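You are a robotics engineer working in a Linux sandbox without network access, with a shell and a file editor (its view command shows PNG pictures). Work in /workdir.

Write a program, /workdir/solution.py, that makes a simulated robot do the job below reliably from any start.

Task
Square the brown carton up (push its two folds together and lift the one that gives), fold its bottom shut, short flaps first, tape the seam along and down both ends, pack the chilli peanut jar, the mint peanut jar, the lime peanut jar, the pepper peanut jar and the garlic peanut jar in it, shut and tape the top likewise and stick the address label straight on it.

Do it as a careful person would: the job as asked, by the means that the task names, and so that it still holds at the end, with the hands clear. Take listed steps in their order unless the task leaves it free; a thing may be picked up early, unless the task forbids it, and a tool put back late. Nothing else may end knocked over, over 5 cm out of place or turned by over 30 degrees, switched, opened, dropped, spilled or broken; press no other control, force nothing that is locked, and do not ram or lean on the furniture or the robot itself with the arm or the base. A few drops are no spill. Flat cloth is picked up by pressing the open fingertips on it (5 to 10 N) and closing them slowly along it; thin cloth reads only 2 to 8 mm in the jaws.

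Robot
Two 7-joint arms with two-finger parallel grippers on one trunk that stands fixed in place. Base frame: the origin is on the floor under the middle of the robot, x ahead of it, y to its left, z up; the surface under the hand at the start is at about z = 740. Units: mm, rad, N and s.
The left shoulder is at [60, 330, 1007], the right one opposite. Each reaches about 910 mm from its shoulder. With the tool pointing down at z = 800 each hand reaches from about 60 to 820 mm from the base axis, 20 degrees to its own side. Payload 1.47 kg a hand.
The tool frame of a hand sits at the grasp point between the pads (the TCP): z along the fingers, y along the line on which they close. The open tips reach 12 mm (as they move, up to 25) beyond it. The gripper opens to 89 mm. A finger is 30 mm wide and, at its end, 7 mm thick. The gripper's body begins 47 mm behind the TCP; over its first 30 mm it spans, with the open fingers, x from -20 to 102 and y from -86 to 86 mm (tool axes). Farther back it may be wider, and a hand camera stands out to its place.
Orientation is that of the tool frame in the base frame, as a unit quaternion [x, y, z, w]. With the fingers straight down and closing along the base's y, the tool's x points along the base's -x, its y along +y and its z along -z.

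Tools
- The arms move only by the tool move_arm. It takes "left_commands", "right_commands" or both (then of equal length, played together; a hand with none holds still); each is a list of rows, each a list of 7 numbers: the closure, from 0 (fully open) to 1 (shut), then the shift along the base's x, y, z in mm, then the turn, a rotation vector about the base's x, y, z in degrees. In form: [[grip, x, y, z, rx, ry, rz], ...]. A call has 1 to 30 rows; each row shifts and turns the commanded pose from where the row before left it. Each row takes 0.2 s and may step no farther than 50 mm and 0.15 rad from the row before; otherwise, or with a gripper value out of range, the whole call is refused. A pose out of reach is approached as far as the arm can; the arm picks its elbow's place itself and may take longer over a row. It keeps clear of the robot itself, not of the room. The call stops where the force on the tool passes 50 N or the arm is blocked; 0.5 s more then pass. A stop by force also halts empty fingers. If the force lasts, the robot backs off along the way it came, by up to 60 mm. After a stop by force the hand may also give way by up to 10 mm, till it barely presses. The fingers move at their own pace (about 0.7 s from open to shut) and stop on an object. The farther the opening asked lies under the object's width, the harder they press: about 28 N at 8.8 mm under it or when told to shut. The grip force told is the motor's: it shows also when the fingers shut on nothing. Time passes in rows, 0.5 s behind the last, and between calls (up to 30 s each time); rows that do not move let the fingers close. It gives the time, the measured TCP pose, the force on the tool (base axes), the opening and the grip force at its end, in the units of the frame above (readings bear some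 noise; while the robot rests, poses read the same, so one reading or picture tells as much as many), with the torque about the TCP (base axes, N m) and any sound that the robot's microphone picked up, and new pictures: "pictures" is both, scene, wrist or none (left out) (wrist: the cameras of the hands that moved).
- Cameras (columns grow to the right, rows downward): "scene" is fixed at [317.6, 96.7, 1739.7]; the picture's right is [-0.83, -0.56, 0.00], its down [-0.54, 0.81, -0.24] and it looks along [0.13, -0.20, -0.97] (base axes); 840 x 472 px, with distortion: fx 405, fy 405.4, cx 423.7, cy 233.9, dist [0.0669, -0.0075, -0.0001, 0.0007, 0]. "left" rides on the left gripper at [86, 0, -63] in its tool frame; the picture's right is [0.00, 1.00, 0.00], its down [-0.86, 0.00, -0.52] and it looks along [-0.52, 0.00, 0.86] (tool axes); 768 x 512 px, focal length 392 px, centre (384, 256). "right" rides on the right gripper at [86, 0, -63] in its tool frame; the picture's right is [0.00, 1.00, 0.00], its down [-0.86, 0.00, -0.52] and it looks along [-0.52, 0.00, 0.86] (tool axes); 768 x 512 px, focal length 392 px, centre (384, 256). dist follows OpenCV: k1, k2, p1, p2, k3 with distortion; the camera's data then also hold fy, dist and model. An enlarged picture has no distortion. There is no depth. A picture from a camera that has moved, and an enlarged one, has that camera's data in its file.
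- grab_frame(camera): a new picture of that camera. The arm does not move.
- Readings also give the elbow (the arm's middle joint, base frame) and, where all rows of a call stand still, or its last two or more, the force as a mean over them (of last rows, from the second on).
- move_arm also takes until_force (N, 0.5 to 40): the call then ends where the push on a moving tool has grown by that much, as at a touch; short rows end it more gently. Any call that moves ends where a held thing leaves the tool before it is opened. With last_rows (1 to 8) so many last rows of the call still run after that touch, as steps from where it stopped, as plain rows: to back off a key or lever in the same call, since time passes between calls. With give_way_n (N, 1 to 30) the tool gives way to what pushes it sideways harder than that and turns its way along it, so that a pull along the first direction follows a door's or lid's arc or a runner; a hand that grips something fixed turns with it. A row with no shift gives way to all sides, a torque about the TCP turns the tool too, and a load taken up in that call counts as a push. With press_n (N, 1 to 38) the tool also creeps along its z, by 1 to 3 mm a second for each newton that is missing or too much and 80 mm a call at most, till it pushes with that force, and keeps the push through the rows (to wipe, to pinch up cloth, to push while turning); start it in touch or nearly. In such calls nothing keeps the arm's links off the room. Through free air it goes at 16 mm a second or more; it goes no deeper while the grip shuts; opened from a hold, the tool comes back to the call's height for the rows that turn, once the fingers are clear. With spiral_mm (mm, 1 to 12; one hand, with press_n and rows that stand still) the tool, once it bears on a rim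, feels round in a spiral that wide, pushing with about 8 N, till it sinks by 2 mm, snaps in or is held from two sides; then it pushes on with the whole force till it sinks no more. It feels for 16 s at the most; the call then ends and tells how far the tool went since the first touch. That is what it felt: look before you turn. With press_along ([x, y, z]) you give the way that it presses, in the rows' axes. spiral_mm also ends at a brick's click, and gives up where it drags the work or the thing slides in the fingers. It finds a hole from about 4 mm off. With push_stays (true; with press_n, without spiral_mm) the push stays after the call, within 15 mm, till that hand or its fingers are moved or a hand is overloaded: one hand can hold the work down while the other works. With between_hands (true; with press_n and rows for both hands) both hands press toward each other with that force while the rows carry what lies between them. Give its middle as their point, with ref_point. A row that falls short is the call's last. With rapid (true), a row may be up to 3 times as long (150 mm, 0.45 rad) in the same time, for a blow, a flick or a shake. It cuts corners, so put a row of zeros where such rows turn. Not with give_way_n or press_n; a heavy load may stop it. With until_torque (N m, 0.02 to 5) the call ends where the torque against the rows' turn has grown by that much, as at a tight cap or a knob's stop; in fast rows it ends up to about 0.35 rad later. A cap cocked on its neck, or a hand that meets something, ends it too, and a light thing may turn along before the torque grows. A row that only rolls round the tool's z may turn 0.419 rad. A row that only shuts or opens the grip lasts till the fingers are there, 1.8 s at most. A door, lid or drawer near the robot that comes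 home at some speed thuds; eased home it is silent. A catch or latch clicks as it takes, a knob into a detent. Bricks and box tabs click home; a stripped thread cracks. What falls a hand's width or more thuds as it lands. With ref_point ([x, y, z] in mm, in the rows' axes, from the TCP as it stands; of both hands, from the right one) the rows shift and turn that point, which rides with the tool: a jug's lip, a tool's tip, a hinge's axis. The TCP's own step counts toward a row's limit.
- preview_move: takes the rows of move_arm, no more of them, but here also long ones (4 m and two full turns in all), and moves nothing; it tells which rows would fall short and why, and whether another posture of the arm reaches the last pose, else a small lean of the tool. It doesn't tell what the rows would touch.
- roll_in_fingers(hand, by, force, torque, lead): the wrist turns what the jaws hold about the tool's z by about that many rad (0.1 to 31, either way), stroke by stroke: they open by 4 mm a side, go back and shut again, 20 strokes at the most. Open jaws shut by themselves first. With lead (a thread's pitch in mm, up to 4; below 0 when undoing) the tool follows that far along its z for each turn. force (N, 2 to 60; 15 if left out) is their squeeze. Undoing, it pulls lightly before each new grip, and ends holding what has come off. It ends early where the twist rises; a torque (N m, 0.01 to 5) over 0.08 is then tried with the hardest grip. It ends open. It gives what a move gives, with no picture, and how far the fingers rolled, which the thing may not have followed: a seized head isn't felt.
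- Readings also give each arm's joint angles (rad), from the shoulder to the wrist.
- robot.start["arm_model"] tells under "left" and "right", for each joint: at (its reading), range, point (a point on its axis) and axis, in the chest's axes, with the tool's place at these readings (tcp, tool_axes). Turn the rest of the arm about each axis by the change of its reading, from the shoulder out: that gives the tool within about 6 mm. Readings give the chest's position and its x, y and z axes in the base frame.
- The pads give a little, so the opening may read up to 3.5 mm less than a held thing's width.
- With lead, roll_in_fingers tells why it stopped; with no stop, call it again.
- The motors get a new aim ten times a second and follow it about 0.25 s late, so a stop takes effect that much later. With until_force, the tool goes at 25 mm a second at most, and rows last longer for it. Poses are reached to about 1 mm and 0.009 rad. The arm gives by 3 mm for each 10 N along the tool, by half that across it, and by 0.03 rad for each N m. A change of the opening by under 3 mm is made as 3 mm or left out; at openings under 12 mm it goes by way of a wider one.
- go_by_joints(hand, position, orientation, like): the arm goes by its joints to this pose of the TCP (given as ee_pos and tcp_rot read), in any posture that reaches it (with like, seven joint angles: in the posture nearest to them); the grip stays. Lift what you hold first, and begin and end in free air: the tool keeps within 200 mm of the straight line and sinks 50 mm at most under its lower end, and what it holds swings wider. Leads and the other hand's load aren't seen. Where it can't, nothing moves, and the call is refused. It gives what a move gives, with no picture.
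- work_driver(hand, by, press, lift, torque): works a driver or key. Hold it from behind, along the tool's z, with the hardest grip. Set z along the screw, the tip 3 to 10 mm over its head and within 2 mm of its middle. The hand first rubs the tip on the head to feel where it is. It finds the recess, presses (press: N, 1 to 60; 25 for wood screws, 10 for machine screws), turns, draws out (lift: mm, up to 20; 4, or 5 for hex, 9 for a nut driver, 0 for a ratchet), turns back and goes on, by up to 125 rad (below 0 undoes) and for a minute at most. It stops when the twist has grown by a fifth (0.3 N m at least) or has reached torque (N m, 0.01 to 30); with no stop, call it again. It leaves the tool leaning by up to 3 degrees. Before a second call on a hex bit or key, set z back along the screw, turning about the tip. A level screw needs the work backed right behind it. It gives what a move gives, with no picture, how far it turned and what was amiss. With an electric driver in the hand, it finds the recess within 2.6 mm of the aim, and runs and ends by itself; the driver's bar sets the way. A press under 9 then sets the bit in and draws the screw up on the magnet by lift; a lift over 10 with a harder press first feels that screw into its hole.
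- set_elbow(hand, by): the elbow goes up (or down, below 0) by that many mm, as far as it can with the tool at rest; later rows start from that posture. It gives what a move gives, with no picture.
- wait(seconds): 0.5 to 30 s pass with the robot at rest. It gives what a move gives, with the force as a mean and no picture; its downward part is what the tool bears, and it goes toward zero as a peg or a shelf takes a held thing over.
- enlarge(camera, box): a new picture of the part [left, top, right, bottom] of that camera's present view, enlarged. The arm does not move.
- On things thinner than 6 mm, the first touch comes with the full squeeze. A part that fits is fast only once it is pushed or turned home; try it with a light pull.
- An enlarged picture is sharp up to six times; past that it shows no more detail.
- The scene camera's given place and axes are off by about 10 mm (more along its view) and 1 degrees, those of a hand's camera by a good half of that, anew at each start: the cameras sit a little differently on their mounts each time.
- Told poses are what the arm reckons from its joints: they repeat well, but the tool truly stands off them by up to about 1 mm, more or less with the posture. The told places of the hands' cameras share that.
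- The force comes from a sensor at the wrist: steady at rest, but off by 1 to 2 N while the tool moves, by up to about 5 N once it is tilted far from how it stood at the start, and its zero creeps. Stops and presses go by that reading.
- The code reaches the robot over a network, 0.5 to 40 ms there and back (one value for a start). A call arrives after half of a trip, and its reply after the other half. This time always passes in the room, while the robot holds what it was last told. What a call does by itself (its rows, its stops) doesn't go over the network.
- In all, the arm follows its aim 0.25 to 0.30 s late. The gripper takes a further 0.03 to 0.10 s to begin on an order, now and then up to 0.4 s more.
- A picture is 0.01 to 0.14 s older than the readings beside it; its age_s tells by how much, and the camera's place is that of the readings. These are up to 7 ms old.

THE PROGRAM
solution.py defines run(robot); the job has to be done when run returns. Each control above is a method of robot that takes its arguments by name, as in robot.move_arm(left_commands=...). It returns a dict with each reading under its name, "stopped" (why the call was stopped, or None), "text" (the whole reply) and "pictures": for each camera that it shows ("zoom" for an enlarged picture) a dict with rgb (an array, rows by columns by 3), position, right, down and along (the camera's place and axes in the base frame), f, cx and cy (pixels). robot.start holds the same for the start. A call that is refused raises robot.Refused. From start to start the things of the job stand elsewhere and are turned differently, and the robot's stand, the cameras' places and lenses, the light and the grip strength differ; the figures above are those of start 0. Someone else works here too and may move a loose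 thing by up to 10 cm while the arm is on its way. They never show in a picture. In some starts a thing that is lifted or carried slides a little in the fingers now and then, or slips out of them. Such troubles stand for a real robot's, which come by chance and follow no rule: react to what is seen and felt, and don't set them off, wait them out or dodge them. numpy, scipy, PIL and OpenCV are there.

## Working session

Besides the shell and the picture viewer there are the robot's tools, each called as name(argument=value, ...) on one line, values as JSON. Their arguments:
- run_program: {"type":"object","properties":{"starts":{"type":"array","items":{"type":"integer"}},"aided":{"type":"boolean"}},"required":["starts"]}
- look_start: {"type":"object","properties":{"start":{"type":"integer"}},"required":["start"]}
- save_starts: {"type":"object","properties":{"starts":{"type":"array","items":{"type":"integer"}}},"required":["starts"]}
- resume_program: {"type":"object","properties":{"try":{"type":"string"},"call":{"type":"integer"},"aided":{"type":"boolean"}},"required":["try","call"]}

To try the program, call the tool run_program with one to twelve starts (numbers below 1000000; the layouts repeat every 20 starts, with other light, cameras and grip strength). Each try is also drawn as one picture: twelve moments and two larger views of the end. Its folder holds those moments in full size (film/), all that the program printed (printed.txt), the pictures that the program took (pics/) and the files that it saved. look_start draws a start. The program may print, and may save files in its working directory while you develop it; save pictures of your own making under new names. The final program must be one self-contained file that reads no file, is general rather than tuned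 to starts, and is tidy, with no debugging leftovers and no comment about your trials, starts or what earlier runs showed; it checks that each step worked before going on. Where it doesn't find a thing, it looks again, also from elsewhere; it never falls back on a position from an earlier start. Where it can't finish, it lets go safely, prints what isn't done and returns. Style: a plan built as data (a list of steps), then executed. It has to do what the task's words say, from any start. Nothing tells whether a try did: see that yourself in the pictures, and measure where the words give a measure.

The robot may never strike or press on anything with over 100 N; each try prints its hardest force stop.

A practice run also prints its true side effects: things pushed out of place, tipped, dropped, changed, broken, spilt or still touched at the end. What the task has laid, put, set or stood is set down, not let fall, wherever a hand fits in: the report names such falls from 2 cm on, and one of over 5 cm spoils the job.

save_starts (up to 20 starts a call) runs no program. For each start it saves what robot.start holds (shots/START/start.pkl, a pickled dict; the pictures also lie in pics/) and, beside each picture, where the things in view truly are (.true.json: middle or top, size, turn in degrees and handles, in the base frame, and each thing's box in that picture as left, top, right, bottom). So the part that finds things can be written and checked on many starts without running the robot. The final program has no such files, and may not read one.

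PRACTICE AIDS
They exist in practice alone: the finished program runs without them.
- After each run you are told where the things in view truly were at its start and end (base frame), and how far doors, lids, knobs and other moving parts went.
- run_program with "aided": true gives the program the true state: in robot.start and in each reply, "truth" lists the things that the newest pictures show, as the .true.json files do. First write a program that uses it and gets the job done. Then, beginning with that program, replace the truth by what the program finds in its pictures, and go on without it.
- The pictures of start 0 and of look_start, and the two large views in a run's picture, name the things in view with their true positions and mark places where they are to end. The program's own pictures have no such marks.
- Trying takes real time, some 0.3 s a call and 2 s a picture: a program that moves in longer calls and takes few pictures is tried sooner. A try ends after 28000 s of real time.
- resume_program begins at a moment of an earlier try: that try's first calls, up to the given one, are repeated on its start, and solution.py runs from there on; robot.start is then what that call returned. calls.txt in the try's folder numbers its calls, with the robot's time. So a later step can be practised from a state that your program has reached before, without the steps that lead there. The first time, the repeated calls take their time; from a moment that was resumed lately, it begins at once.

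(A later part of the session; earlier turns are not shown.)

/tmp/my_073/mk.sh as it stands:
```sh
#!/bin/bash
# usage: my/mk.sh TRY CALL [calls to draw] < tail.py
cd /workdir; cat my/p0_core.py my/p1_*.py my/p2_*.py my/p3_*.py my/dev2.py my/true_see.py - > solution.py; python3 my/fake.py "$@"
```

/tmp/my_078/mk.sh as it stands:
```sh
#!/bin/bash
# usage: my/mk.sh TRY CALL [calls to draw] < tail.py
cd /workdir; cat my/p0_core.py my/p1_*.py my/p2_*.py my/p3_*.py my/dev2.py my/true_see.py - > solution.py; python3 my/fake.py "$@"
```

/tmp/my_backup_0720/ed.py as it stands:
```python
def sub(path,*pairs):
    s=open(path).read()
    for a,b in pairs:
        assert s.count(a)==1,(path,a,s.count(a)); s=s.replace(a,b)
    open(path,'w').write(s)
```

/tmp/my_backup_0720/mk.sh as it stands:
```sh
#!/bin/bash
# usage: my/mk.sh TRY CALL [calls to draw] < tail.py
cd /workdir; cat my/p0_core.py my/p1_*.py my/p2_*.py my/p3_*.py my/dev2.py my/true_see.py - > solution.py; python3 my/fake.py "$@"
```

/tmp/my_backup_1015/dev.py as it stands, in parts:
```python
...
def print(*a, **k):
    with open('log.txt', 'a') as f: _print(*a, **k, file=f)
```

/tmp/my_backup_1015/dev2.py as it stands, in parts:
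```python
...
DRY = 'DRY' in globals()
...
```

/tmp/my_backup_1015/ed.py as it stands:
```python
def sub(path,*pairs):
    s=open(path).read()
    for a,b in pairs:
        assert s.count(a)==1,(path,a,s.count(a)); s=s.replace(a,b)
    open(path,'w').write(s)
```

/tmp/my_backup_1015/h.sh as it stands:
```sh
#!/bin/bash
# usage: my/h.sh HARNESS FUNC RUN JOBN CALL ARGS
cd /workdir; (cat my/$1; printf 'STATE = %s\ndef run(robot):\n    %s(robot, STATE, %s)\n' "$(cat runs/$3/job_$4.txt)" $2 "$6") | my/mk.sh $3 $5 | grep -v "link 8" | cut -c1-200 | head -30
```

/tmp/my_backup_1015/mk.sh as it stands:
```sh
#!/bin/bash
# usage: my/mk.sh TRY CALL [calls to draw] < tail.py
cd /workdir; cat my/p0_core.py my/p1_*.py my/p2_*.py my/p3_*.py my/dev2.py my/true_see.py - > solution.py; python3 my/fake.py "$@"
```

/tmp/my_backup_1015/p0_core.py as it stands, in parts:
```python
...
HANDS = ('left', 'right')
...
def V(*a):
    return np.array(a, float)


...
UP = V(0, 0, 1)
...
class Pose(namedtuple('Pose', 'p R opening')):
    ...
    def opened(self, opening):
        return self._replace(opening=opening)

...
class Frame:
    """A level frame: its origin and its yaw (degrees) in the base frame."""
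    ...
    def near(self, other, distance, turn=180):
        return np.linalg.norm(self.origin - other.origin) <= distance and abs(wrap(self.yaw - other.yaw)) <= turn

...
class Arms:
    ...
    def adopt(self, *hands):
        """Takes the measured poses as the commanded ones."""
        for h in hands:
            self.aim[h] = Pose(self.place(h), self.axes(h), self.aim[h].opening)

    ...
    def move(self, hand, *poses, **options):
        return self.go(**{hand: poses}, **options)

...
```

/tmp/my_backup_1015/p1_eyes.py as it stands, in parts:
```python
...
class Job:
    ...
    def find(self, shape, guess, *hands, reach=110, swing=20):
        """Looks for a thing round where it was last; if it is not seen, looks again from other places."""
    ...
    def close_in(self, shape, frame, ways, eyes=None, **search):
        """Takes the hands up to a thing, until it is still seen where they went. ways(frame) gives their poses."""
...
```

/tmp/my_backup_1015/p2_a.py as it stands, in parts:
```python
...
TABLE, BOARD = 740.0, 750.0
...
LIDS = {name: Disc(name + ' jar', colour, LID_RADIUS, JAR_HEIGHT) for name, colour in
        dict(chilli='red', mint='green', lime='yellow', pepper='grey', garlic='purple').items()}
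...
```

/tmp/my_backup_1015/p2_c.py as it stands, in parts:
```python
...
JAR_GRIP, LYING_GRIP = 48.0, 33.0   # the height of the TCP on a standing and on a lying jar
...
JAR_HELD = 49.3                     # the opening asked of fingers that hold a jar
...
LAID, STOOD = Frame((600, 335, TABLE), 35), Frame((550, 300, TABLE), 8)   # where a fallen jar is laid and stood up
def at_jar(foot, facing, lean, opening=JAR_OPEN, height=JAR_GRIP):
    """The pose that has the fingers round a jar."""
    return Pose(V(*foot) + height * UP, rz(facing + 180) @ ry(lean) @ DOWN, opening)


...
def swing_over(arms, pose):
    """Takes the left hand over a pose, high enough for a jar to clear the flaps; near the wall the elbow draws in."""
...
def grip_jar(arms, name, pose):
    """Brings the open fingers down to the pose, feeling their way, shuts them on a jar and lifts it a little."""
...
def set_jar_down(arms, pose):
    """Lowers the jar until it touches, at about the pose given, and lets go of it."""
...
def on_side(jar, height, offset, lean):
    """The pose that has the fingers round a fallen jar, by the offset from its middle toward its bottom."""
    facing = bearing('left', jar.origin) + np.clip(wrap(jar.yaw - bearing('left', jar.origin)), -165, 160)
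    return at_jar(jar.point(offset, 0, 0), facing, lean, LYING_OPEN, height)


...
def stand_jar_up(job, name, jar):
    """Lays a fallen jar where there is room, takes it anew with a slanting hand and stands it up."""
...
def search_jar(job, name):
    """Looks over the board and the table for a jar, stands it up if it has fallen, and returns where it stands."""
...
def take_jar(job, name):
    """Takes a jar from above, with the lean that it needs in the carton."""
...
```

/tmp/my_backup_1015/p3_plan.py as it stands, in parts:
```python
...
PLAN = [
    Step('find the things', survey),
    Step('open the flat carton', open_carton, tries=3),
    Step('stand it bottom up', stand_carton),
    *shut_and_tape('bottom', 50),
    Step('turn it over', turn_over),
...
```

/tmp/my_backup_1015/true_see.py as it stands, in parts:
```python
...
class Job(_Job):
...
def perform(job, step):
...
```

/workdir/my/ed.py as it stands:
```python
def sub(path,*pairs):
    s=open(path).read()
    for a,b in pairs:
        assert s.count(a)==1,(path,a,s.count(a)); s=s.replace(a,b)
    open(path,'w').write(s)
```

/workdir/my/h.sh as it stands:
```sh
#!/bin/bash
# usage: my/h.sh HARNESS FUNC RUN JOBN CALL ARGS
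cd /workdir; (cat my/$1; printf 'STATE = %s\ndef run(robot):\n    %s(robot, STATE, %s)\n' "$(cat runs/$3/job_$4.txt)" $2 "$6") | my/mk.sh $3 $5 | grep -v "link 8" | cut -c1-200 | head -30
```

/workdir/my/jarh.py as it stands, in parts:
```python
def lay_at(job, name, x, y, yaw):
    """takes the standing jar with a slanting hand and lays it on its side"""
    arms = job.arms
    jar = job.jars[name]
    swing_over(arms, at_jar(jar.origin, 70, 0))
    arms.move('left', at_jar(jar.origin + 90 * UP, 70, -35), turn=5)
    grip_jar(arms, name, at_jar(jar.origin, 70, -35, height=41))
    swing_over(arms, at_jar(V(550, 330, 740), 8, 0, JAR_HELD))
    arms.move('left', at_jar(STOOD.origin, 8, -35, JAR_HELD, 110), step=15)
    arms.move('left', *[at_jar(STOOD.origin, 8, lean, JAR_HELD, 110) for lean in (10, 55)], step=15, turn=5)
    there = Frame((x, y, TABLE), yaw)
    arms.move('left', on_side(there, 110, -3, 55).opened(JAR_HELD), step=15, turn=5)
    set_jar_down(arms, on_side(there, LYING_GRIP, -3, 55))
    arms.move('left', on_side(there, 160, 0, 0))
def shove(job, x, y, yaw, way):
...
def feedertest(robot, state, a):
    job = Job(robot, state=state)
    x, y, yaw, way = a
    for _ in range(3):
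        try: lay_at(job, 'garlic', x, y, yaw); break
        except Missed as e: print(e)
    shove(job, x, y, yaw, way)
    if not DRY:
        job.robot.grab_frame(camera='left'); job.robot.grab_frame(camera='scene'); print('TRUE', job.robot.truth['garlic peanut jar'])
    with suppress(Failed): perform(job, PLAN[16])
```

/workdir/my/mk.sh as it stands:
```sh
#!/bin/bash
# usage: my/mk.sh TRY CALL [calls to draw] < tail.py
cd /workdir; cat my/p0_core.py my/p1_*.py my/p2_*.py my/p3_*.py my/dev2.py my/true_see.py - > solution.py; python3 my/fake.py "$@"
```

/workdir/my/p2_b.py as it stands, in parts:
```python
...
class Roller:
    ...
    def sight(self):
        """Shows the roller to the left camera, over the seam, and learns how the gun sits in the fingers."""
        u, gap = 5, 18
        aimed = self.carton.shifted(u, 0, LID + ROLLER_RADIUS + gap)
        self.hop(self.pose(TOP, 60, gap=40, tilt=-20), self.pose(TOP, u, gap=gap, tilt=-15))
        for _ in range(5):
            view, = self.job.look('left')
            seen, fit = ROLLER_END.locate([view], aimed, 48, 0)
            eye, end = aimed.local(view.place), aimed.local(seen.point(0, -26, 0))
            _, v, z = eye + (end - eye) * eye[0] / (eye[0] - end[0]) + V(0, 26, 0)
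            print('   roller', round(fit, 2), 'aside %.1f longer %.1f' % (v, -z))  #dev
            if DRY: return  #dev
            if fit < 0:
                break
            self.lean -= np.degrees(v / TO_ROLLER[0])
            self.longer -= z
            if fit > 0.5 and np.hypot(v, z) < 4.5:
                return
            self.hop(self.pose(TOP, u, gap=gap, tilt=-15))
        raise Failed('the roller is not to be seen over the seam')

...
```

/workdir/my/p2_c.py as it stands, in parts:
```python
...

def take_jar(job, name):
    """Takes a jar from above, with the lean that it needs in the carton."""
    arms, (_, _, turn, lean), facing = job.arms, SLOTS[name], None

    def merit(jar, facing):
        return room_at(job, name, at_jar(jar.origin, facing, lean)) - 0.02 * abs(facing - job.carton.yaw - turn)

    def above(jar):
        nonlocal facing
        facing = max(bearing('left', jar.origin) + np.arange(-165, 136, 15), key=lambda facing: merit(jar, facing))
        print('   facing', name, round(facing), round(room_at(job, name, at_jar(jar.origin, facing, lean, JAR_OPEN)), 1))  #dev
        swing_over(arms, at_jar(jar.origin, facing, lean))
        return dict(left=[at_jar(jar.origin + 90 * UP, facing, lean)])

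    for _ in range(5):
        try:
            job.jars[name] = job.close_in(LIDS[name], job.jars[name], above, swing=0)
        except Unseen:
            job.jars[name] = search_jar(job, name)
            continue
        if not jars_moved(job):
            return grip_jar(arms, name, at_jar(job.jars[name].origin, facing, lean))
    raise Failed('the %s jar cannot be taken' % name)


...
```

resume_program(try="093_start208", call=300, aided=true)

```text
start 208: the program ran to its end; ended at 804 s after 131 calls; force stops 0; side effects: none; picture: runs/109_start208/film.png
truly, at the start (base frame, mm): brown carton middle [444.0, -131.0, 742.0], turned -84.0 degrees; chilli peanut jar middle [347.0, 170.0, 788.0], turned -102.0 degrees; brown carton inside top [399.0, -135.0, 838.0], turned -84.0 degrees; mint peanut jar middle [389.0, 76.0, 788.0], turned -93.0 degrees; lime peanut jar middle [439.0, 166.0, 788.0], turned -84.0 degrees; pepper peanut jar middle [481.0, 72.0, 788.0], turned -102.0 degrees; garlic peanut jar middle [531.0, 162.0, 788.0], turned -93.0 degrees; address label middle [673.0, 81.0, 815.0], turned -96.0 degrees; brown carton left wall middle [442.0, -111.0, 749.0], turned to 2.0 degrees (shut 90.0, open 0.0); brown carton left bottom flap middle [347.0, -120.0, 749.0], turned to 0.0 degrees (shut 90.0, open 0.0); brown carton front bottom flap middle [345.0, -141.0, 742.0], turned to 0.0 degrees (shut 90.0, open 0.0); brown carton left top flap middle [536.0, -102.0, 749.0], turned to 0.0 degrees (shut 90.0, open 0.0); brown carton front top flap middle [542.0, -122.0, 742.0], turned to 0.0 degrees (shut 90.0, open 0.0); brown carton back wall middle [462.0, -320.0, 752.0], turned to 178.0 degrees (shut 90.0,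 open 0.0); brown carton back bottom flap middle [364.0, -330.0, 752.0], turned to 0.0 degrees (shut 90.0, open 0.0); brown carton back top flap middle [561.0, -310.0, 752.0], turned to 0.0 degrees (shut 90.0, open 0.0)
truly, at the end (base frame, mm): brown carton middle [347.0, -176.0, 792.0], turned 110.0 degrees; chilli peanut jar middle [465.0, -212.0, 785.0], turned -111.0 degrees; mint peanut jar middle [440.0, -140.0, 785.0], turned -141.0 degrees; lime peanut jar middle [422.0, -81.0, 785.0], turned 33.0 degrees; pepper peanut jar middle [507.0, -151.0, 785.0], turned -30.0 degrees; garlic peanut jar middle [400.0, -187.0, 785.0], turned 9.0 degrees; address label middle [673.0, 81.0, 815.0], turned -96.0 degrees; brown carton front top flap middle [348.0, -175.0, 891.0], turned to 1.2 degrees (shut 90.0, open 0.0); brown carton left top flap middle [476.0, -250.0, 887.0], turned to 0.0 degrees (shut 90.0, open 0.0); brown carton back top flap middle [526.0, -105.0, 891.0], turned to 1.3 degrees (shut 90.0, open 0.0); brown carton right top flap middle [397.0, -30.0, 887.0], turned to -0.6 degrees (shut 90.0, open 0.0); brown carton left wall middle [476.0, -250.0, 792.0], turned to 88.0 degrees (shut 90.0, open 0.0); brown carton back wall middle [527.0, -105.0, 792.0], turned to 92.0 degrees (shut 90.0, open 0.0); brown carton right wall middle [398.0, -30.0, 792.0], turned to 88.0 degrees (shut 90.0, open 0.0); brown carton front bottom flap middle [392.0, -159.0, 742.0], turned to 90.1 degrees (shut 90.0, open 0.0); brown carton left bottom flap middle [459.0, -205.0, 745.0], turned to 89.8 degrees (shut 90.0, open 0.0)
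truly, parts that move: brown carton left wall turns from 90 (shut) to 0 (open) degrees: 2 at the start, 2 to 128.3 on the way, 88 at the end; brown carton left bottom flap turns from 90 (shut) to 0 (open) degrees: 0 at the start, 0 to 90 on the way, 89.8 at the end; brown carton front bottom flap turns from 90 (shut) to 0 (open) degrees: 0 at the start, -5.5 to 90.3 on the way, 90.1 at the end; brown carton left top flap turns from 90 (shut) to 0 (open) degrees: 0 at the start, 0 to 0.1 on the way, 0 at the end; brown carton front top flap turns from 90 (shut) to 0 (open) degrees: 0 at the start, -0.5 to 1.9 on the way, 1.2 at the end; brown carton back wall turns from 90 (shut) to 0 (open) degrees: 178 at the start, 51.7 to 178 on the way, 92 at the end; brown carton back bottom flap turns from 90 (shut) to 0 (open) degrees: 0 at the start, -5.2 to 90.3 on the way, 90.1 at the end; brown carton back top flap turns from 90 (shut) to 0 (open) degrees: 0 at the start, -0.7 to 4.1 on the way, 1.3 at the end
```

```bash
cd /workdir && grep -v "see garlic jar.*fit 0.[0-3]\|^      truly" runs/109_start208/log.txt | cut -c1-200 | head -70
```

```text
[5] lifted 18.5 l p[528.  161.7 810.9] F[-0.3  0.2 -0.1] w52.1
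   [6 move_arm] heard: thud | stopped in row 7 (left hand): the held thing left the tool
the garlic jar has slipped out of the fingers
the garlic jar is not between the fingers
the garlic jar is not between the fingers
   [22 move_arm] stopped in row 15 (left hand): touch
[27] shoved l p[648.2 198.2 808.8] F[0.1 0.1 0.2] w35.6
TRUE {'name': 'garlic peanut jar', 'centre': [579.0, 254.0, 766.0], 'size': [52.0, 52.0, 76.0], 'yaw': -26.0, 'tilt': 90, 'foot_top_z': [731.0, 801.0]}
   facing garlic 25 14
[46] see fallen garlic jar [560.6 225.5 745. ] -128.8 fit 0.25 moved 127 err [-18.4 -28.5   0. ] -128.8 19.2s
[46] see fallen garlic jar [573.3 255.7 745. ] -109.0 fit 0.84 moved 126 err [-5.7  1.7  0. ] -109.0 18.5s
   grip (33.0, 0, 0) 5
[50] see fallen garlic jar [575.  247.8 745. ] -115.4 fit 0.51 moved 8 err [ 7.1 -1.8  0. ] -6.5 0.9s
   grip (33.0, 0, 0) 5
[55] see fallen garlic jar [574.9 247.6 745. ] -115.8 fit 0.45 moved 0 err [ 7.6 -1.   0. ] -0.4 0.7s
[58] lifted 17.8 l p[575.6 247.4 798.5] F[ 0.1  0.2 -1.4] w51.2
   [59 move_arm] heard: thud | stopped in row 8 (left hand): the held thing left the tool
Trying again: the garlic jar has slipped out of the fingers.
   facing garlic 25 14
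[74] see fallen garlic jar [563.8 223.9 745. ] -112.3 fit 0.77 moved 127 err [-1.2 -2.1  0. ] -112.3 12.7s
[74] see fallen garlic jar [563.5 229.8 745. ] -103.0 fit 0.85 moved 141 err [-1.5  3.8  0. ] -103.0 16.5s
   grip (33.0, 0, 0) 5
[78] see fallen garlic jar [562.3 223.  745. ] -114.4 fit 0.69 moved 7 err [ 3.6 -1.9  0. ] -11.4 1.1s
   grip (33.0, 0, 0) 5
[83] see fallen garlic jar [562.1 221.2 745. ] -115.9 fit 0.65 moved 2 err [ 5.5 -0.7  0. ] -1.5 1.0s
[86] lifted 17.9 l p[562.  221.1 797.7] F[ 0.   0.  -0.9] w51.5
   [91 move_arm] stopped in row 11 (left hand): touch
[91] touch l p[600.3 334.9 777.8] F[-0.1  0.1  1. ] w51.5
[96] see fallen garlic jar [608. 329. 740.] 34.4 fit 0.82 moved 10 err [ 0.2 -1.4  0. ] -0.6 0.7s
[99] see fallen garlic jar [608.1 328.8 740. ] 34.2 fit 0.82 moved 0 err [ 0.3 -1.6  0. ] -0.2 0.5s
[103] lifted 18.6 l p[606.4 326.7 793.6] F[ 0.3 -0.2 -0.9] w52.1
   [107 move_arm] stopped in row 13 (left hand): touch
[107] touch l p[550.5 299.4 779.3] F[-0.2  0.   1.3] w52.1
   facing garlic 26 14
[115] see garlic jar [544. 298. 740.] 8.0 fit 0.79 moved 6 err [ 0.9 -1.1  0. ] 0.0 0.0s
[116] see garlic jar [544. 298. 740.] 8.0 fit 0.79 moved 0 err [ 0.9 -1.1  0. ] 0.0 0.1s
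[119] lifted 18.3 l p[544.1 297.7 807.8] F[-0.  -0.2 -1.2] w51.5
[122] see carton [ 435.6 -138.7  838. ] -68.8 fit 0.78 moved 3 err [-2.1 -0.7  0. ] 1.2 0.7s
[123] see carton [ 434.3 -136.4  838. ] -68.8 fit 0.79 moved 6 err [-4.8 -1.2  0. ] 1.2 0.4s
   [127 move_arm] stopped in row 13 (left hand): touch
[127] touch l p[ 400.6 -187.2  796. ] F[ 0.2 -0.3  1.4] w51.5
[131] see garlic jar [ 399.6 -186.8  748. ] -71.0 fit 0.80 moved 1 err [-0.4 -0.3  1. ] 0.0 0.0s
== 16 pack the garlic peanut jar 131 t 804 [0.67, 0.61, 0.41, 1.09, -0.05, 1.51, 1.35] [-0.14, -0.31, 0.01, 2.18, 0.07, 1.14, -0.51]
```

```bash
cd /workdir && cat >> my/jarh.py <<'EOF'
def feedertest2(robot, state, a):
    job = Job(robot, state=state); arms = job.arms
    arms.adopt(*HANDS); arms.aim['left'] = arms.aim['left'].opened(JAR_HELD); arms.holds['left'] = 'garlic jar'
    x, y, yaw, way = a
    there = Frame((x, y, TABLE), yaw)
    arms.move('left', on_side(there, 110, -3, 55).opened(JAR_HELD), step=15, turn=5)
    set_jar_down(arms, on_side(there, LYING_GRIP, -3, 55))
    arms.move('left', on_side(there, 160, 0, 0))
    shove(job, x, y, yaw, way)
    if not DRY:
        job.robot.grab_frame(camera='left'); job.robot.grab_frame(camera='scene'); print('TRUE', job.robot.truth['garlic peanut jar'])
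    with suppress(Failed): perform(job, PLAN[16])
EOF
cp runs/093_start208/job_300.txt runs/109_start208/job_300.txt; sed -n '400,405p' runs/109_start208/calls.txt; wc -l runs/109_start208/states.jsonl; my/h.sh jarh.py feedertest2 109_start208 300 403 "(630, 262, 20, (20, -76, -12))"
```

```text
400 752.1 s move_arm
401 756.5 s move_arm
402 757.5 s move_arm
403 758.7 s move_arm
404 763.3 s move_arm
405 764.5 s move_arm
131 runs/109_start208/states.jsonl
dry ok 37 calls 59 s {'left': array([ 0.7,  0.6,  0.5,  1.1, -0.1,  1.5,  1.4]), 'right': array([-0.1, -0.3,  0. ,  2.2,  0.1,  1.1, -0.5])}
```

resume_program(try="109_start208", call=403, aided=true)

```text
start 208: the program crashed; ended at 781 s after 10 calls; force stops 0; side effects: garlic peanuts was dropped, not set down; garlic peanut jar was let fall 22 cm into its place; picture: runs/110_start208/film.png
truly, at the start (base frame, mm): brown carton middle [444.0, -131.0, 742.0], turned -84.0 degrees; chilli peanut jar middle [347.0, 170.0, 788.0], turned -102.0 degrees; brown carton inside top [399.0, -135.0, 838.0], turned -84.0 degrees; mint peanut jar middle [389.0, 76.0, 788.0], turned -93.0 degrees; lime peanut jar middle [439.0, 166.0, 788.0], turned -84.0 degrees; pepper peanut jar middle [481.0, 72.0, 788.0], turned -102.0 degrees; garlic peanut jar middle [531.0, 162.0, 788.0], turned -93.0 degrees; address label middle [673.0, 81.0, 815.0], turned -96.0 degrees; brown carton left wall middle [442.0, -111.0, 749.0], turned to 2.0 degrees (shut 90.0, open 0.0); brown carton left bottom flap middle [347.0, -120.0, 749.0], turned to 0.0 degrees (shut 90.0, open 0.0); brown carton front bottom flap middle [345.0, -141.0, 742.0], turned to 0.0 degrees (shut 90.0, open 0.0); brown carton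 left top flap middle [536.0, -102.0, 749.0], turned to 0.0 degrees (shut 90.0, open 0.0); brown carton front top flap middle [542.0, -122.0, 742.0], turned to 0.0 degrees (shut 90.0, open 0.0); brown carton back wall middle [462.0, -320.0, 752.0], turned to 178.0 degrees (shut 90.0, open 0.0); brown carton back bottom flap middle [364.0, -330.0, 752.0], turned to 0.0 degrees (shut 90.0, open 0.0); brown carton back top flap middle [561.0, -310.0, 752.0], turned to 0.0 degrees (shut 90.0, open 0.0)
truly, at the end (base frame, mm): brown carton middle [347.0, -176.0, 792.0], turned 110.0 degrees; chilli peanut jar middle [465.0, -212.0, 785.0], turned -111.0 degrees; mint peanut jar middle [440.0, -140.0, 785.0], turned -141.0 degrees; lime peanut jar middle [422.0, -81.0, 785.0], turned 33.0 degrees; pepper peanut jar middle [507.0, -151.0, 785.0], turned -30.0 degrees; garlic peanut jar middle [486.0, 59.0, 788.0], turned 56.0 degrees; address label middle [673.0, 81.0, 815.0], turned -96.0 degrees; brown carton left top flap middle [476.0, -250.0, 887.0], turned to 0.0 degrees (shut 90.0, open 0.0); label feeder middle [699.0, 78.0, 777.0], turned -96.0 degrees; jar board middle [437.0, 120.0, 745.0], turned -93.0 degrees; brown carton left wall middle [476.0, -250.0, 792.0], turned to 88.0 degrees (shut 90.0, open 0.0); brown carton front top flap middle [348.0, -175.0, 891.0], turned to 1.2 degrees (shut 90.0, open 0.0); red tape gun middle [497.0, -511.0, 769.0], turned 6.0 degrees; brown carton back top flap middle [526.0, -105.0, 891.0], turned to 1.3 degrees (shut 90.0, open 0.0); brown carton left bottom flap middle [459.0, -205.0, 745.0], turned to 89.8 degrees (shut 90.0, open 0.0); brown carton back wall middle [527.0, -105.0, 792.0], turned to 92.0 degrees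 (shut 90.0, open 0.0)
truly, parts that move: brown carton left wall turns from 90 (shut) to 0 (open) degrees: 2 at the start, 2 to 88 on the way, 88 at the end; brown carton left bottom flap turns from 90 (shut) to 0 (open) degrees: 0 at the start, 0 to 89.8 on the way, 89.8 at the end; brown carton front bottom flap turns from 90 (shut) to 0 (open) degrees: 0 at the start, 0 to 90.1 on the way, 90.1 at the end; brown carton left top flap turns from 90 (shut) to 0 (open) degrees: 0 at the start, 0 to 0 on the way, 0 at the end; brown carton front top flap turns from 90 (shut) to 0 (open) degrees: 0 at the start, 0 to 1.2 on the way, 1.2 at the end; brown carton back wall turns from 90 (shut) to 0 (open) degrees: 178 at the start, 92 to 178 on the way, 92 at the end; brown carton back bottom flap turns from 90 (shut) to 0 (open) degrees: 0 at the start, 0 to 90.1 on the way, 90.1 at the end; brown carton back top flap turns from 90 (shut) to 0 (open) degrees: 0 at the start, 0 to 1.3 on the way, 1.3 at the end
Traceback (most recent call last):
  File "solution.py", line 1911, in run
    feedertest2(robot, STATE, (630, 262, 20, (20, -76, -12)))
    ~~~~~~~~~~~^^^^^^^^^^^^^^^^^^^^^^^^^^^^^^^^^^^^^^^^^^^^^^
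  File "solution.py", line 1905, in feedertest2
    shove(job, x, y, yaw, way)
    ~~~~~^^^^^^^^^^^^^^^^^^^^^
  File "solution.py", line 1883, in shove
    arms.bear_down('left', 65, 7)
    ~~~~~~~~~~~~~~^^^^^^^^^^^^^^^
  File "solution.py", line 320, in bear_down
    raise Failed('the %s hand meets nothing' % hand)
<run_path>.Failed: the left hand meets nothing
```

```bash
cd /workdir && grep -v "see garlic jar.*fit 0.[0-3]" runs/110_start208/log.txt | cut -c1-200 | head -50
```

```text
   [4 move_arm] stopped in row 14 (left hand): touch
[4] touch l p[627.5 259.9 765.1] F[-0.1 -0.3  0.1] w49.6
```

```bash
cd /workdir && python3 - <<'EOF'
exec(open('/workdir/my/ed.py').read())
sub('my/jarh.py',
("    jar = job.jars[name]\n","""    swing_over(arms, at_jar(job.jars[name].origin, 70, 0))
    try: jar = job.find(LIDS[name], job.jars[name], 'left', swing=0)
    except Unseen: jar = search_jar(job, name)
    jar = job.jars[name] = job.close_in(LIDS[name], jar, lambda jar: dict(left=[at_jar(jar.origin + 120 * UP, 70, 0)]), swing=0)
"""),
("for _ in range(3):","for _ in range(5):"))
EOF
my/h.sh jarh.py feedertest 093_start208 300 300 "(630, 262, 20, (20, -76, -12))"
```

```text
call 9: left wall 11.0 link 3 row 18
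call 10: left wall 11.0 link 3 row 0
call 11: left wall 11.0 link 3 row 0
call 15: left jump -0.72 row 14
dry ok 52 calls 88 s {'left': array([ 0.7,  0.6,  0.5,  1.1, -0.1,  1.5,  1.4]), 'right': array([-0.1, -0.3,  0. ,  2.2,  0.1,  1.1, -0.5])}
```

resume_program(try="093_start208", call=300, aided=true)

```text
start 208: the program crashed; ended at 677 s after 68 calls; force stops 0; side effects: garlic peanuts is still touched; picture: runs/111_start208/film.png
truly, at the start (base frame, mm): brown carton middle [444.0, -131.0, 742.0], turned -84.0 degrees; chilli peanut jar middle [347.0, 170.0, 788.0], turned -102.0 degrees; brown carton inside top [399.0, -135.0, 838.0], turned -84.0 degrees; mint peanut jar middle [389.0, 76.0, 788.0], turned -93.0 degrees; lime peanut jar middle [439.0, 166.0, 788.0], turned -84.0 degrees; pepper peanut jar middle [481.0, 72.0, 788.0], turned -102.0 degrees; garlic peanut jar middle [531.0, 162.0, 788.0], turned -93.0 degrees; address label middle [673.0, 81.0, 815.0], turned -96.0 degrees; brown carton left wall middle [442.0, -111.0, 749.0], turned to 2.0 degrees (shut 90.0, open 0.0); brown carton left bottom flap middle [347.0, -120.0, 749.0], turned to 0.0 degrees (shut 90.0, open 0.0); brown carton front bottom flap middle [345.0, -141.0, 742.0], turned to 0.0 degrees (shut 90.0, open 0.0); brown carton left top flap middle [536.0, -102.0, 749.0], turned to 0.0 degrees (shut 90.0, open 0.0); brown carton front top flap middle [542.0, -122.0, 742.0], turned to 0.0 degrees (shut 90.0, open 0.0); brown carton back wall middle [462.0, -320.0, 752.0], turned to 178.0 degrees (shut 90.0, open 0.0); brown carton back bottom flap middle [364.0, -330.0, 752.0], turned to 0.0 degrees (shut 90.0, open 0.0); brown carton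 back top flap middle [561.0, -310.0, 752.0], turned to 0.0 degrees (shut 90.0, open 0.0)
truly, at the end (base frame, mm): brown carton middle [347.0, -176.0, 792.0], turned 110.0 degrees; chilli peanut jar middle [465.0, -212.0, 785.0], turned -111.0 degrees; mint peanut jar middle [440.0, -140.0, 785.0], turned -141.0 degrees; lime peanut jar middle [422.0, -81.0, 785.0], turned 33.0 degrees; pepper peanut jar middle [507.0, -151.0, 785.0], turned -30.0 degrees; garlic peanut jar middle [541.0, 299.0, 993.0], turned -127.0 degrees; address label middle [673.0, 81.0, 815.0], turned -96.0 degrees; brown carton left top flap middle [476.0, -250.0, 887.0], turned to 0.0 degrees (shut 90.0, open 0.0); brown carton left wall middle [476.0, -250.0, 792.0], turned to 88.0 degrees (shut 90.0, open 0.0); brown carton front top flap middle [348.0, -175.0, 891.0], turned to 1.2 degrees (shut 90.0, open 0.0); red tape gun middle [497.0, -511.0, 769.0], turned 6.0 degrees; brown carton back top flap middle [526.0, -105.0, 891.0], turned to 1.3 degrees (shut 90.0, open 0.0); brown carton left bottom flap middle [459.0, -205.0, 745.0], turned to 89.8 degrees (shut 90.0, open 0.0); jar board middle [437.0, 120.0, 745.0], turned -93.0 degrees; label feeder middle [699.0, 78.0, 777.0], turned -96.0 degrees; brown carton back wall middle [527.0, -105.0, 792.0], turned to 92.0 degrees (shut 90.0, open 0.0)
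truly, parts that move: brown carton left wall turns from 90 (shut) to 0 (open) degrees: 2 at the start, 2 to 88 on the way, 88 at the end; brown carton left bottom flap turns from 90 (shut) to 0 (open) degrees: 0 at the start, 0 to 89.8 on the way, 89.8 at the end; brown carton front bottom flap turns from 90 (shut) to 0 (open) degrees: 0 at the start, 0 to 90.1 on the way, 90.1 at the end; brown carton left top flap turns from 90 (shut) to 0 (open) degrees: 0 at the start, 0 to 0 on the way, 0 at the end; brown carton front top flap turns from 90 (shut) to 0 (open) degrees: 0 at the start, 0 to 1.2 on the way, 1.2 at the end; brown carton back wall turns from 90 (shut) to 0 (open) degrees: 178 at the start, 92 to 178 on the way, 92 at the end; brown carton back bottom flap turns from 90 (shut) to 0 (open) degrees: 0 at the start, 0 to 90.1 on the way, 90.1 at the end; brown carton back top flap turns from 90 (shut) to 0 (open) degrees: 0 at the start, 0 to 1.3 on the way, 1.3 at the end
Traceback (most recent call last):
  File "solution.py", line 1914, in run
    feedertest(robot, STATE, (630, 262, 20, (20, -76, -12)))
    ~~~~~~~~~~^^^^^^^^^^^^^^^^^^^^^^^^^^^^^^^^^^^^^^^^^^^^^^
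  File "solution.py", line 1894, in feedertest
    try: lay_at(job, 'garlic', x, y, yaw); break
         ~~~~~~^^^^^^^^^^^^^^^^^^^^^^^^^^
  File "solution.py", line 1873, in lay_at
    swing_over(arms, at_jar(V(550, 330, 740), 8, 0, JAR_HELD))
    ~~~~~~~~~~^^^^^^^^^^^^^^^^^^^^^^^^^^^^^^^^^^^^^^^^^^^^^^^^
  File "solution.py", line 1390, in swing_over
    arms.rise('left', OVER_FLAPS + JAR_GRIP)
    ~~~~~~~~~^^^^^^^^^^^^^^^^^^^^^^^^^^^^^^^
  File "solution.py", line 249, in rise
    self.shift(hand, (z - self.aim[hand].p[2]) * UP, step=30)
    ~~~~~~~~~~^^^^^^^^^^^^^^^^^^^^^^^^^^^^^^^^^^^^^^^^^^^^^^^
  File "solution.py", line 245, in shift
    return self.move(hand, self.aim[hand].shifted(d), **options)
           ~~~~~~~~~^^^^^^^^^^^^^^^^^^^^^^^^^^^^^^^^^^^^^^^^^^^^
  File "solution.py", line 242, in move
    return self.go(**{hand: poses}, **options)
           ~~~~~~~^^^^^^^^^^^^^^^^^^^^^^^^^^^^
  File "solution.py", line 229, in go
    raise Failed(stopped) if stopped else OutOfReach('a pose is out of reach')
<run_path>.Failed: stopped in row 8 (left hand): the arm was blocked; the commanded pose is now the measured one
```

```bash
cd /workdir && grep -v "see garlic jar.*fit 0.[0-3]" runs/111_start208/log.txt | cut -c1-200 | head -60
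```

```text
[2] see garlic jar [531. 162. 750.] 0.0 fit 0.84 moved 3 err [0. 0. 0.] 0.0 0.1s
[5] see garlic jar [531. 162. 750.] 0.0 fit 0.76 moved 0 err [0. 0. 0.] 0.0 0.0s
[11] lifted 18.3 l p[530.8 161.2 810.9] F[ 0.4 -0.4 -1. ] w52.1
   [13 go_by_joints] heard: thud | stopped (left hand): the held thing left the tool
the garlic jar has slipped out of the fingers
      truly {'centre': [507.0, 359.0, 766.0], 'yaw': -98.0, 'tilt': 90, 'foot_top_z': [729.0, 803.0]}
[26] see fallen garlic jar [647.3 103.3 745. ] 89.1 fit -0.95 moved 158 err [ 140.3 -255.7    0. ] 89.1 11.8s
      truly {'centre': [507.0, 359.0, 766.0], 'yaw': -98.0, 'tilt': 90, 'foot_top_z': [729.0, 803.0]}
[26] see fallen garlic jar [506.7 358.1 745. ] -6.1 fit 0.71 moved 19 err [-0.3 -0.9  0. ] -6.1 11.4s
   grip (33.0, 0, 0) 5
      truly {'centre': [507.0, 359.0, 766.0], 'yaw': -98.0, 'tilt': 90, 'foot_top_z': [729.0, 803.0]}
[31] see fallen garlic jar [512.6 357.3 745. ] -5.8 fit 0.68 moved 6 err [ 5.7 -1.1  0. ] 0.3 1.0s
[34] lifted 18.3 l p[513.4 357.3 798.7] F[ 0.1 -0.3 -1.1] w52.1
   [39 move_arm] stopped in row 11 (left hand): touch
[39] touch l p[600.3 335.3 777.9] F[0.5 0.3 0.9] w52.1
      truly {'centre': [595.0, 333.0, 766.0], 'yaw': -57.0, 'tilt': 90, 'foot_top_z': [729.0, 802.0]}
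[44] see fallen garlic jar [596.4 333.1 740. ] 34.3 fit 0.79 moved 4 err [ 1.2 -0.7  0. ] -0.7 0.8s
[48] lifted 18.8 l p[593.7 331.3 792.2] F[-0.1  0.  -1. ] w51.5
   [52 move_arm] stopped in row 13 (left hand): touch
[52] touch l p[549.4 299.7 779.4] F[0.  0.4 0.9] w51.5
[58] see garlic jar [542. 299. 740.] 8.0 fit 0.78 moved 8 err [0. 0. 0.] 0.0 0.0s
[61] see garlic jar [542. 300. 740.] 8.0 fit 0.78 moved 1 err [0.1 1.  0. ] 0.0 0.0s
[67] lifted 15.5 l p[542.1 300.9 802.7] F[-0.2 -0.3  0.1] w52.1
   [68 move_arm] the left forearm leant on something, up to 13 N | stopped in row 8 (left hand): the arm was blocked
```

```bash
cd /workdir && python3 - <<'EOF'
import re
s=open('my/jarh.py').read()
a=s.index('    swing_over(arms, at_jar(job.jars'); b=s.index("    arms.move('left', at_jar(STOOD.origin, 8, -35, JAR_HELD, 110)")
s=s[:a]+"""    take_jar(job, name)
    if not job.jars[name].near(STOOD, 20):
        arms.move('left', at_jar(STOOD.origin, 8, -11, JAR_HELD, 85), step=25)
    set_jar_down(arms, at_jar(STOOD.origin, 8, -11)); job.jars[name] = STOOD
    swing_over(arms, at_jar(V(550, 330, 740), 8, 0))
    jar = job.close_in(LIDS[name], STOOD, lambda jar: dict(left=[at_jar(jar.origin + 100 * UP, 8, -10)]), swing=0)
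    arms.move('left', at_jar(jar.origin + 90 * UP, 8, -35), turn=5)
    grip_jar(arms, name, at_jar(jar.origin, 8, -35, height=41))
"""+s[b:]
open('my/jarh.py','w').write(s)
EOF
my/h.sh jarh.py feedertest 093_start208 300 300 "(630, 262, 20, (20, -76, -12))"
```

```text
call 9: left wall 7.0 link 3 row 5
call 10: left wall 6.0 link 3 row 0
call 12: left wall 3.0 link 3 row 11
call 13: left wall 3.0 link 3 row 0
call 14: left wall 4.0 link 3 row 0
call 25: left jump -0.76 row 14
dry ok 62 calls 98 s {'left': array([ 0.7,  0.6,  0.5,  1.1, -0.1,  1.5,  1.4]), 'right': array([-0.1, -0.3,  0. ,  2.2,  0.1,  1.1, -0.5])}
```

resume_program(try="093_start208", call=300, aided=true)

```text
start 208: the program ran to its end; ended at 670 s after 72 calls; force stops 0; side effects: none; picture: runs/112_start208/film.png
truly, at the start (base frame, mm): brown carton middle [444.0, -131.0, 742.0], turned -84.0 degrees; chilli peanut jar middle [347.0, 170.0, 788.0], turned -102.0 degrees; brown carton inside top [399.0, -135.0, 838.0], turned -84.0 degrees; mint peanut jar middle [389.0, 76.0, 788.0], turned -93.0 degrees; lime peanut jar middle [439.0, 166.0, 788.0], turned -84.0 degrees; pepper peanut jar middle [481.0, 72.0, 788.0], turned -102.0 degrees; garlic peanut jar middle [531.0, 162.0, 788.0], turned -93.0 degrees; address label middle [673.0, 81.0, 815.0], turned -96.0 degrees; brown carton left wall middle [442.0, -111.0, 749.0], turned to 2.0 degrees (shut 90.0, open 0.0); brown carton left bottom flap middle [347.0, -120.0, 749.0], turned to 0.0 degrees (shut 90.0, open 0.0); brown carton front bottom flap middle [345.0, -141.0, 742.0], turned to 0.0 degrees (shut 90.0, open 0.0); brown carton left top flap middle [536.0, -102.0, 749.0], turned to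 0.0 degrees (shut 90.0, open 0.0); brown carton front top flap middle [542.0, -122.0, 742.0], turned to 0.0 degrees (shut 90.0, open 0.0); brown carton back wall middle [462.0, -320.0, 752.0], turned to 178.0 degrees (shut 90.0, open 0.0); brown carton back bottom flap middle [364.0, -330.0, 752.0], turned to 0.0 degrees (shut 90.0, open 0.0); brown carton back top flap middle [561.0, -310.0, 752.0], turned to 0.0 degrees (shut 90.0, open 0.0)
truly, at the end (base frame, mm): brown carton middle [347.0, -176.0, 792.0], turned 110.0 degrees; chilli peanut jar middle [465.0, -212.0, 785.0], turned -111.0 degrees; mint peanut jar middle [440.0, -140.0, 785.0], turned -141.0 degrees; lime peanut jar middle [422.0, -81.0, 785.0], turned 33.0 degrees; pepper peanut jar middle [507.0, -151.0, 785.0], turned -30.0 degrees; garlic peanut jar middle [651.0, 188.0, 766.0], turned -70.0 degrees; address label middle [673.0, 81.0, 815.0], turned -96.0 degrees; label feeder middle [699.0, 78.0, 777.0], turned -96.0 degrees; brown carton left top flap middle [476.0, -250.0, 887.0], turned to 0.0 degrees (shut 90.0, open 0.0); brown carton left wall middle [476.0, -250.0, 792.0], turned to 88.0 degrees (shut 90.0, open 0.0); brown carton front top flap middle [348.0, -175.0, 891.0], turned to 1.2 degrees (shut 90.0, open 0.0); jar board middle [437.0, 120.0, 745.0], turned -93.0 degrees; red tape gun middle [497.0, -511.0, 769.0], turned 6.0 degrees; brown carton back top flap middle [526.0, -105.0, 891.0], turned to 1.3 degrees (shut 90.0, open 0.0); brown carton left bottom flap middle [459.0, -205.0, 745.0], turned to 89.8 degrees (shut 90.0, open 0.0); brown carton back wall middle [527.0, -105.0, 792.0], turned to 92.0 degrees (shut 90.0, open 0.0)
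truly, parts that move: brown carton left wall turns from 90 (shut) to 0 (open) degrees: 2 at the start, 2 to 88 on the way, 88 at the end; brown carton left bottom flap turns from 90 (shut) to 0 (open) degrees: 0 at the start, 0 to 89.8 on the way, 89.8 at the end; brown carton front bottom flap turns from 90 (shut) to 0 (open) degrees: 0 at the start, 0 to 90.1 on the way, 90.1 at the end; brown carton left top flap turns from 90 (shut) to 0 (open) degrees: 0 at the start, 0 to 0 on the way, 0 at the end; brown carton front top flap turns from 90 (shut) to 0 (open) degrees: 0 at the start, 0 to 1.2 on the way, 1.2 at the end; brown carton back wall turns from 90 (shut) to 0 (open) degrees: 178 at the start, 92 to 178 on the way, 92 at the end; brown carton back bottom flap turns from 90 (shut) to 0 (open) degrees: 0 at the start, 0 to 90.1 on the way, 90.1 at the end; brown carton back top flap turns from 90 (shut) to 0 (open) degrees: 0 at the start, 0 to 1.3 on the way, 1.3 at the end
```

```bash
cd /workdir && grep -v "see garlic jar.*fit 0.[0-3]" runs/112_start208/log.txt | cut -c1-200 | head -70
```

```text
   facing garlic 25 14
[4] see garlic jar [532. 161. 750.] 0.0 fit 0.81 moved 4 err [ 1. -1.  0.] 0.0 0.0s
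[5] see garlic jar [532. 161. 750.] 0.0 fit 0.80 moved 0 err [ 1. -1.  0.] 0.0 0.0s
[8] lifted 16.8 l p[531.7 160.6 818.5] F[-0.1 -0.  -1.2] w51.2
   [12 move_arm] stopped in row 13 (left hand): touch
[12] touch l p[550.3 299.7 788.1] F[-0.2  0.2  1.5] w51.2
[19] see garlic jar [550. 300. 740.] 8.0 fit 0.82 moved 0 err [ 0.9 -1.1  0. ] 0.0 0.0s
[23] lifted 16.7 l p[550.4 300.2 801. ] F[-0.4  0.3 -1. ] w51.2
   [29 move_arm] stopped in row 14 (left hand): touch
[29] touch l p[626.7 261.5 767.1] F[ 0.2 -0.1  0.4] w51.2
   [35 move_arm] stopped in row 17 (left hand): touch
[40] shoved l p[648.5 195.1 805.6] F[-1.   1.9  5.4] w36.7
TRUE {'name': 'garlic peanut jar', 'centre': [651.0, 188.0, 766.0], 'size': [52.0, 52.0, 76.0], 'yaw': -70.0, 'tilt': 90, 'foot_top_z': [732.0, 800.0]}
   facing garlic 26 14
      truly {'centre': [651.0, 188.0, 766.0], 'yaw': -70.0, 'tilt': 90, 'foot_top_z': [732.0, 800.0]}
[59] see fallen garlic jar [644.2 183.7 745. ] 22.3 fit 0.86 moved 167 err [-6.8 -4.3  0. ] 22.3 7.9s
      truly {'centre': [651.0, 188.0, 766.0], 'yaw': -70.0, 'tilt': 90, 'foot_top_z': [732.0, 800.0]}
[59] see fallen garlic jar [663.7 182.4 745. ] -69.5 fit 0.46 moved 241 err [12.7 -5.6  0. ] -69.5 8.0s
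   grip (41.0, 18, 0) -21.96067855792655
      truly {'centre': [651.0, 188.0, 766.0], 'yaw': -70.0, 'tilt': 90, 'foot_top_z': [732.0, 800.0]}
[63] see fallen garlic jar [656.1 189.3 745. ] 18.9 fit 0.68 moved 13 err [ 5.2 -0.8  0. ] -3.4 0.4s
   grip (41.0, 18, 0) -16.428501691314423
      truly {'centre': [651.0, 188.0, 766.0], 'yaw': -70.0, 'tilt': 90, 'foot_top_z': [732.0, 800.0]}
[68] see fallen garlic jar [655.7 189.1 745. ] 17.7 fit 0.68 moved 0 err [ 4.8 -0.5  0. ] -1.2 0.4s
   [69 move_arm] the left forearm leant on something, up to 26 N | stopped in row 6 (left hand): the arm was blocked (forearm on something outside)
FAILED pack the garlic peanut jar | stopped in row 6 (left hand): the arm was blocked (forearm on something outside); the commanded pose is now the measured one
[69]  l p[668.3 208.3 897.8] F[ 0.1 -0.  -0.2] w36.1 r p[ 475.5 -370.7 1038.4] F[ 0.   0.2 -0.3] w56.0
   q [-0.4, 0.53, 0.59, 1.71, 0.12, 0.81, 0.33] [-0.14, -0.31, 0.02, 2.18, 0.07, 1.14, -0.51]
   [72] carton [347, -176, 792] yaw 110 tilt 90  Lb=90 Bt=1 Ft=1 Lt=0 Bw=92 Lw=88
```

```bash
cd /workdir && cat >> my/jarh.py <<'EOF'
import sys
def drydraw(robot, state, places):
    job = Job(robot, state=state)
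    for x, y, yaw in places:
        sys.stdout.write(f'--- {x} {y} {yaw} at {job.robot.n}\n')
        swing_over(job.arms, at_jar(V(490, 290, 0), 90, 20))
        stand_jar_up(job, 'garlic', Frame((x, y, 745), yaw))
EOF
P="[(656,189,18),(645,170,-130),(690,180,0),(690,180,180),(620,150,60),(600,110,90),(600,110,-90),(660,185,-160),(480,25,20),(480,25,-160),(380,10,20),(700,195,90),(700,195,-90)]"
(cat my/jarh.py; printf 'STATE = %s\ndef run(robot):\n    drydraw(robot, STATE, %s)\n' "$(cat runs/093_start208/job_300.txt)" "$P") | my/mk.sh 093_start208 300 | grep -v "link 8" | grep -v "row 0$" | cut -c1-150 | head -60
```

```text
--- 656 189 18 at 0
--- 645 170 -130 at 34
call 41: left wall -3.0 link 3 row 6
call 51 swing left: wall 1
--- 690 180 0 at 78
call 85: left wall -16.0 link 3 row 5
call 95 swing left: wall -10
--- 690 180 180 at 122
call 129: left wall -13.0 link 3 row 6; left limit 0.02 j7 row 6
call 139 swing left: wall -17
call 147 swing left: wall 13
--- 620 150 60 at 166
--- 600 110 90 at 224
--- 600 110 -90 at 282
call 299 swing left: sink 20
--- 660 185 -160 at 340
call 347: left wall -20.0 link 3 row 6
call 357 swing left: wall -21
--- 480 25 20 at 384
--- 480 25 -160 at 428
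--- 380 10 20 at 472
--- 700 195 90 at 516
call 527 swing left: wall 0
call 532: left wall 5.0 link 4 row 4
--- 700 195 -90 at 546
call 549 swing left: wall 6
call 550: left wall -2.0 link 3 row 4
call 553: left wall -5.0 link 3 row 17
call 557 swing left: wall 5; sink 16
call 573: left wall 11.0 link 3 row 12
dry ok 576 calls 988 s {'left': array([-0.2,  0.3,  0.2,  1.9, -0. ,  1.2,  0.2]), 'right': array([-0.1, -0.3,  0. ,  2.2,  0.1,  1.1, -0.5])}
```

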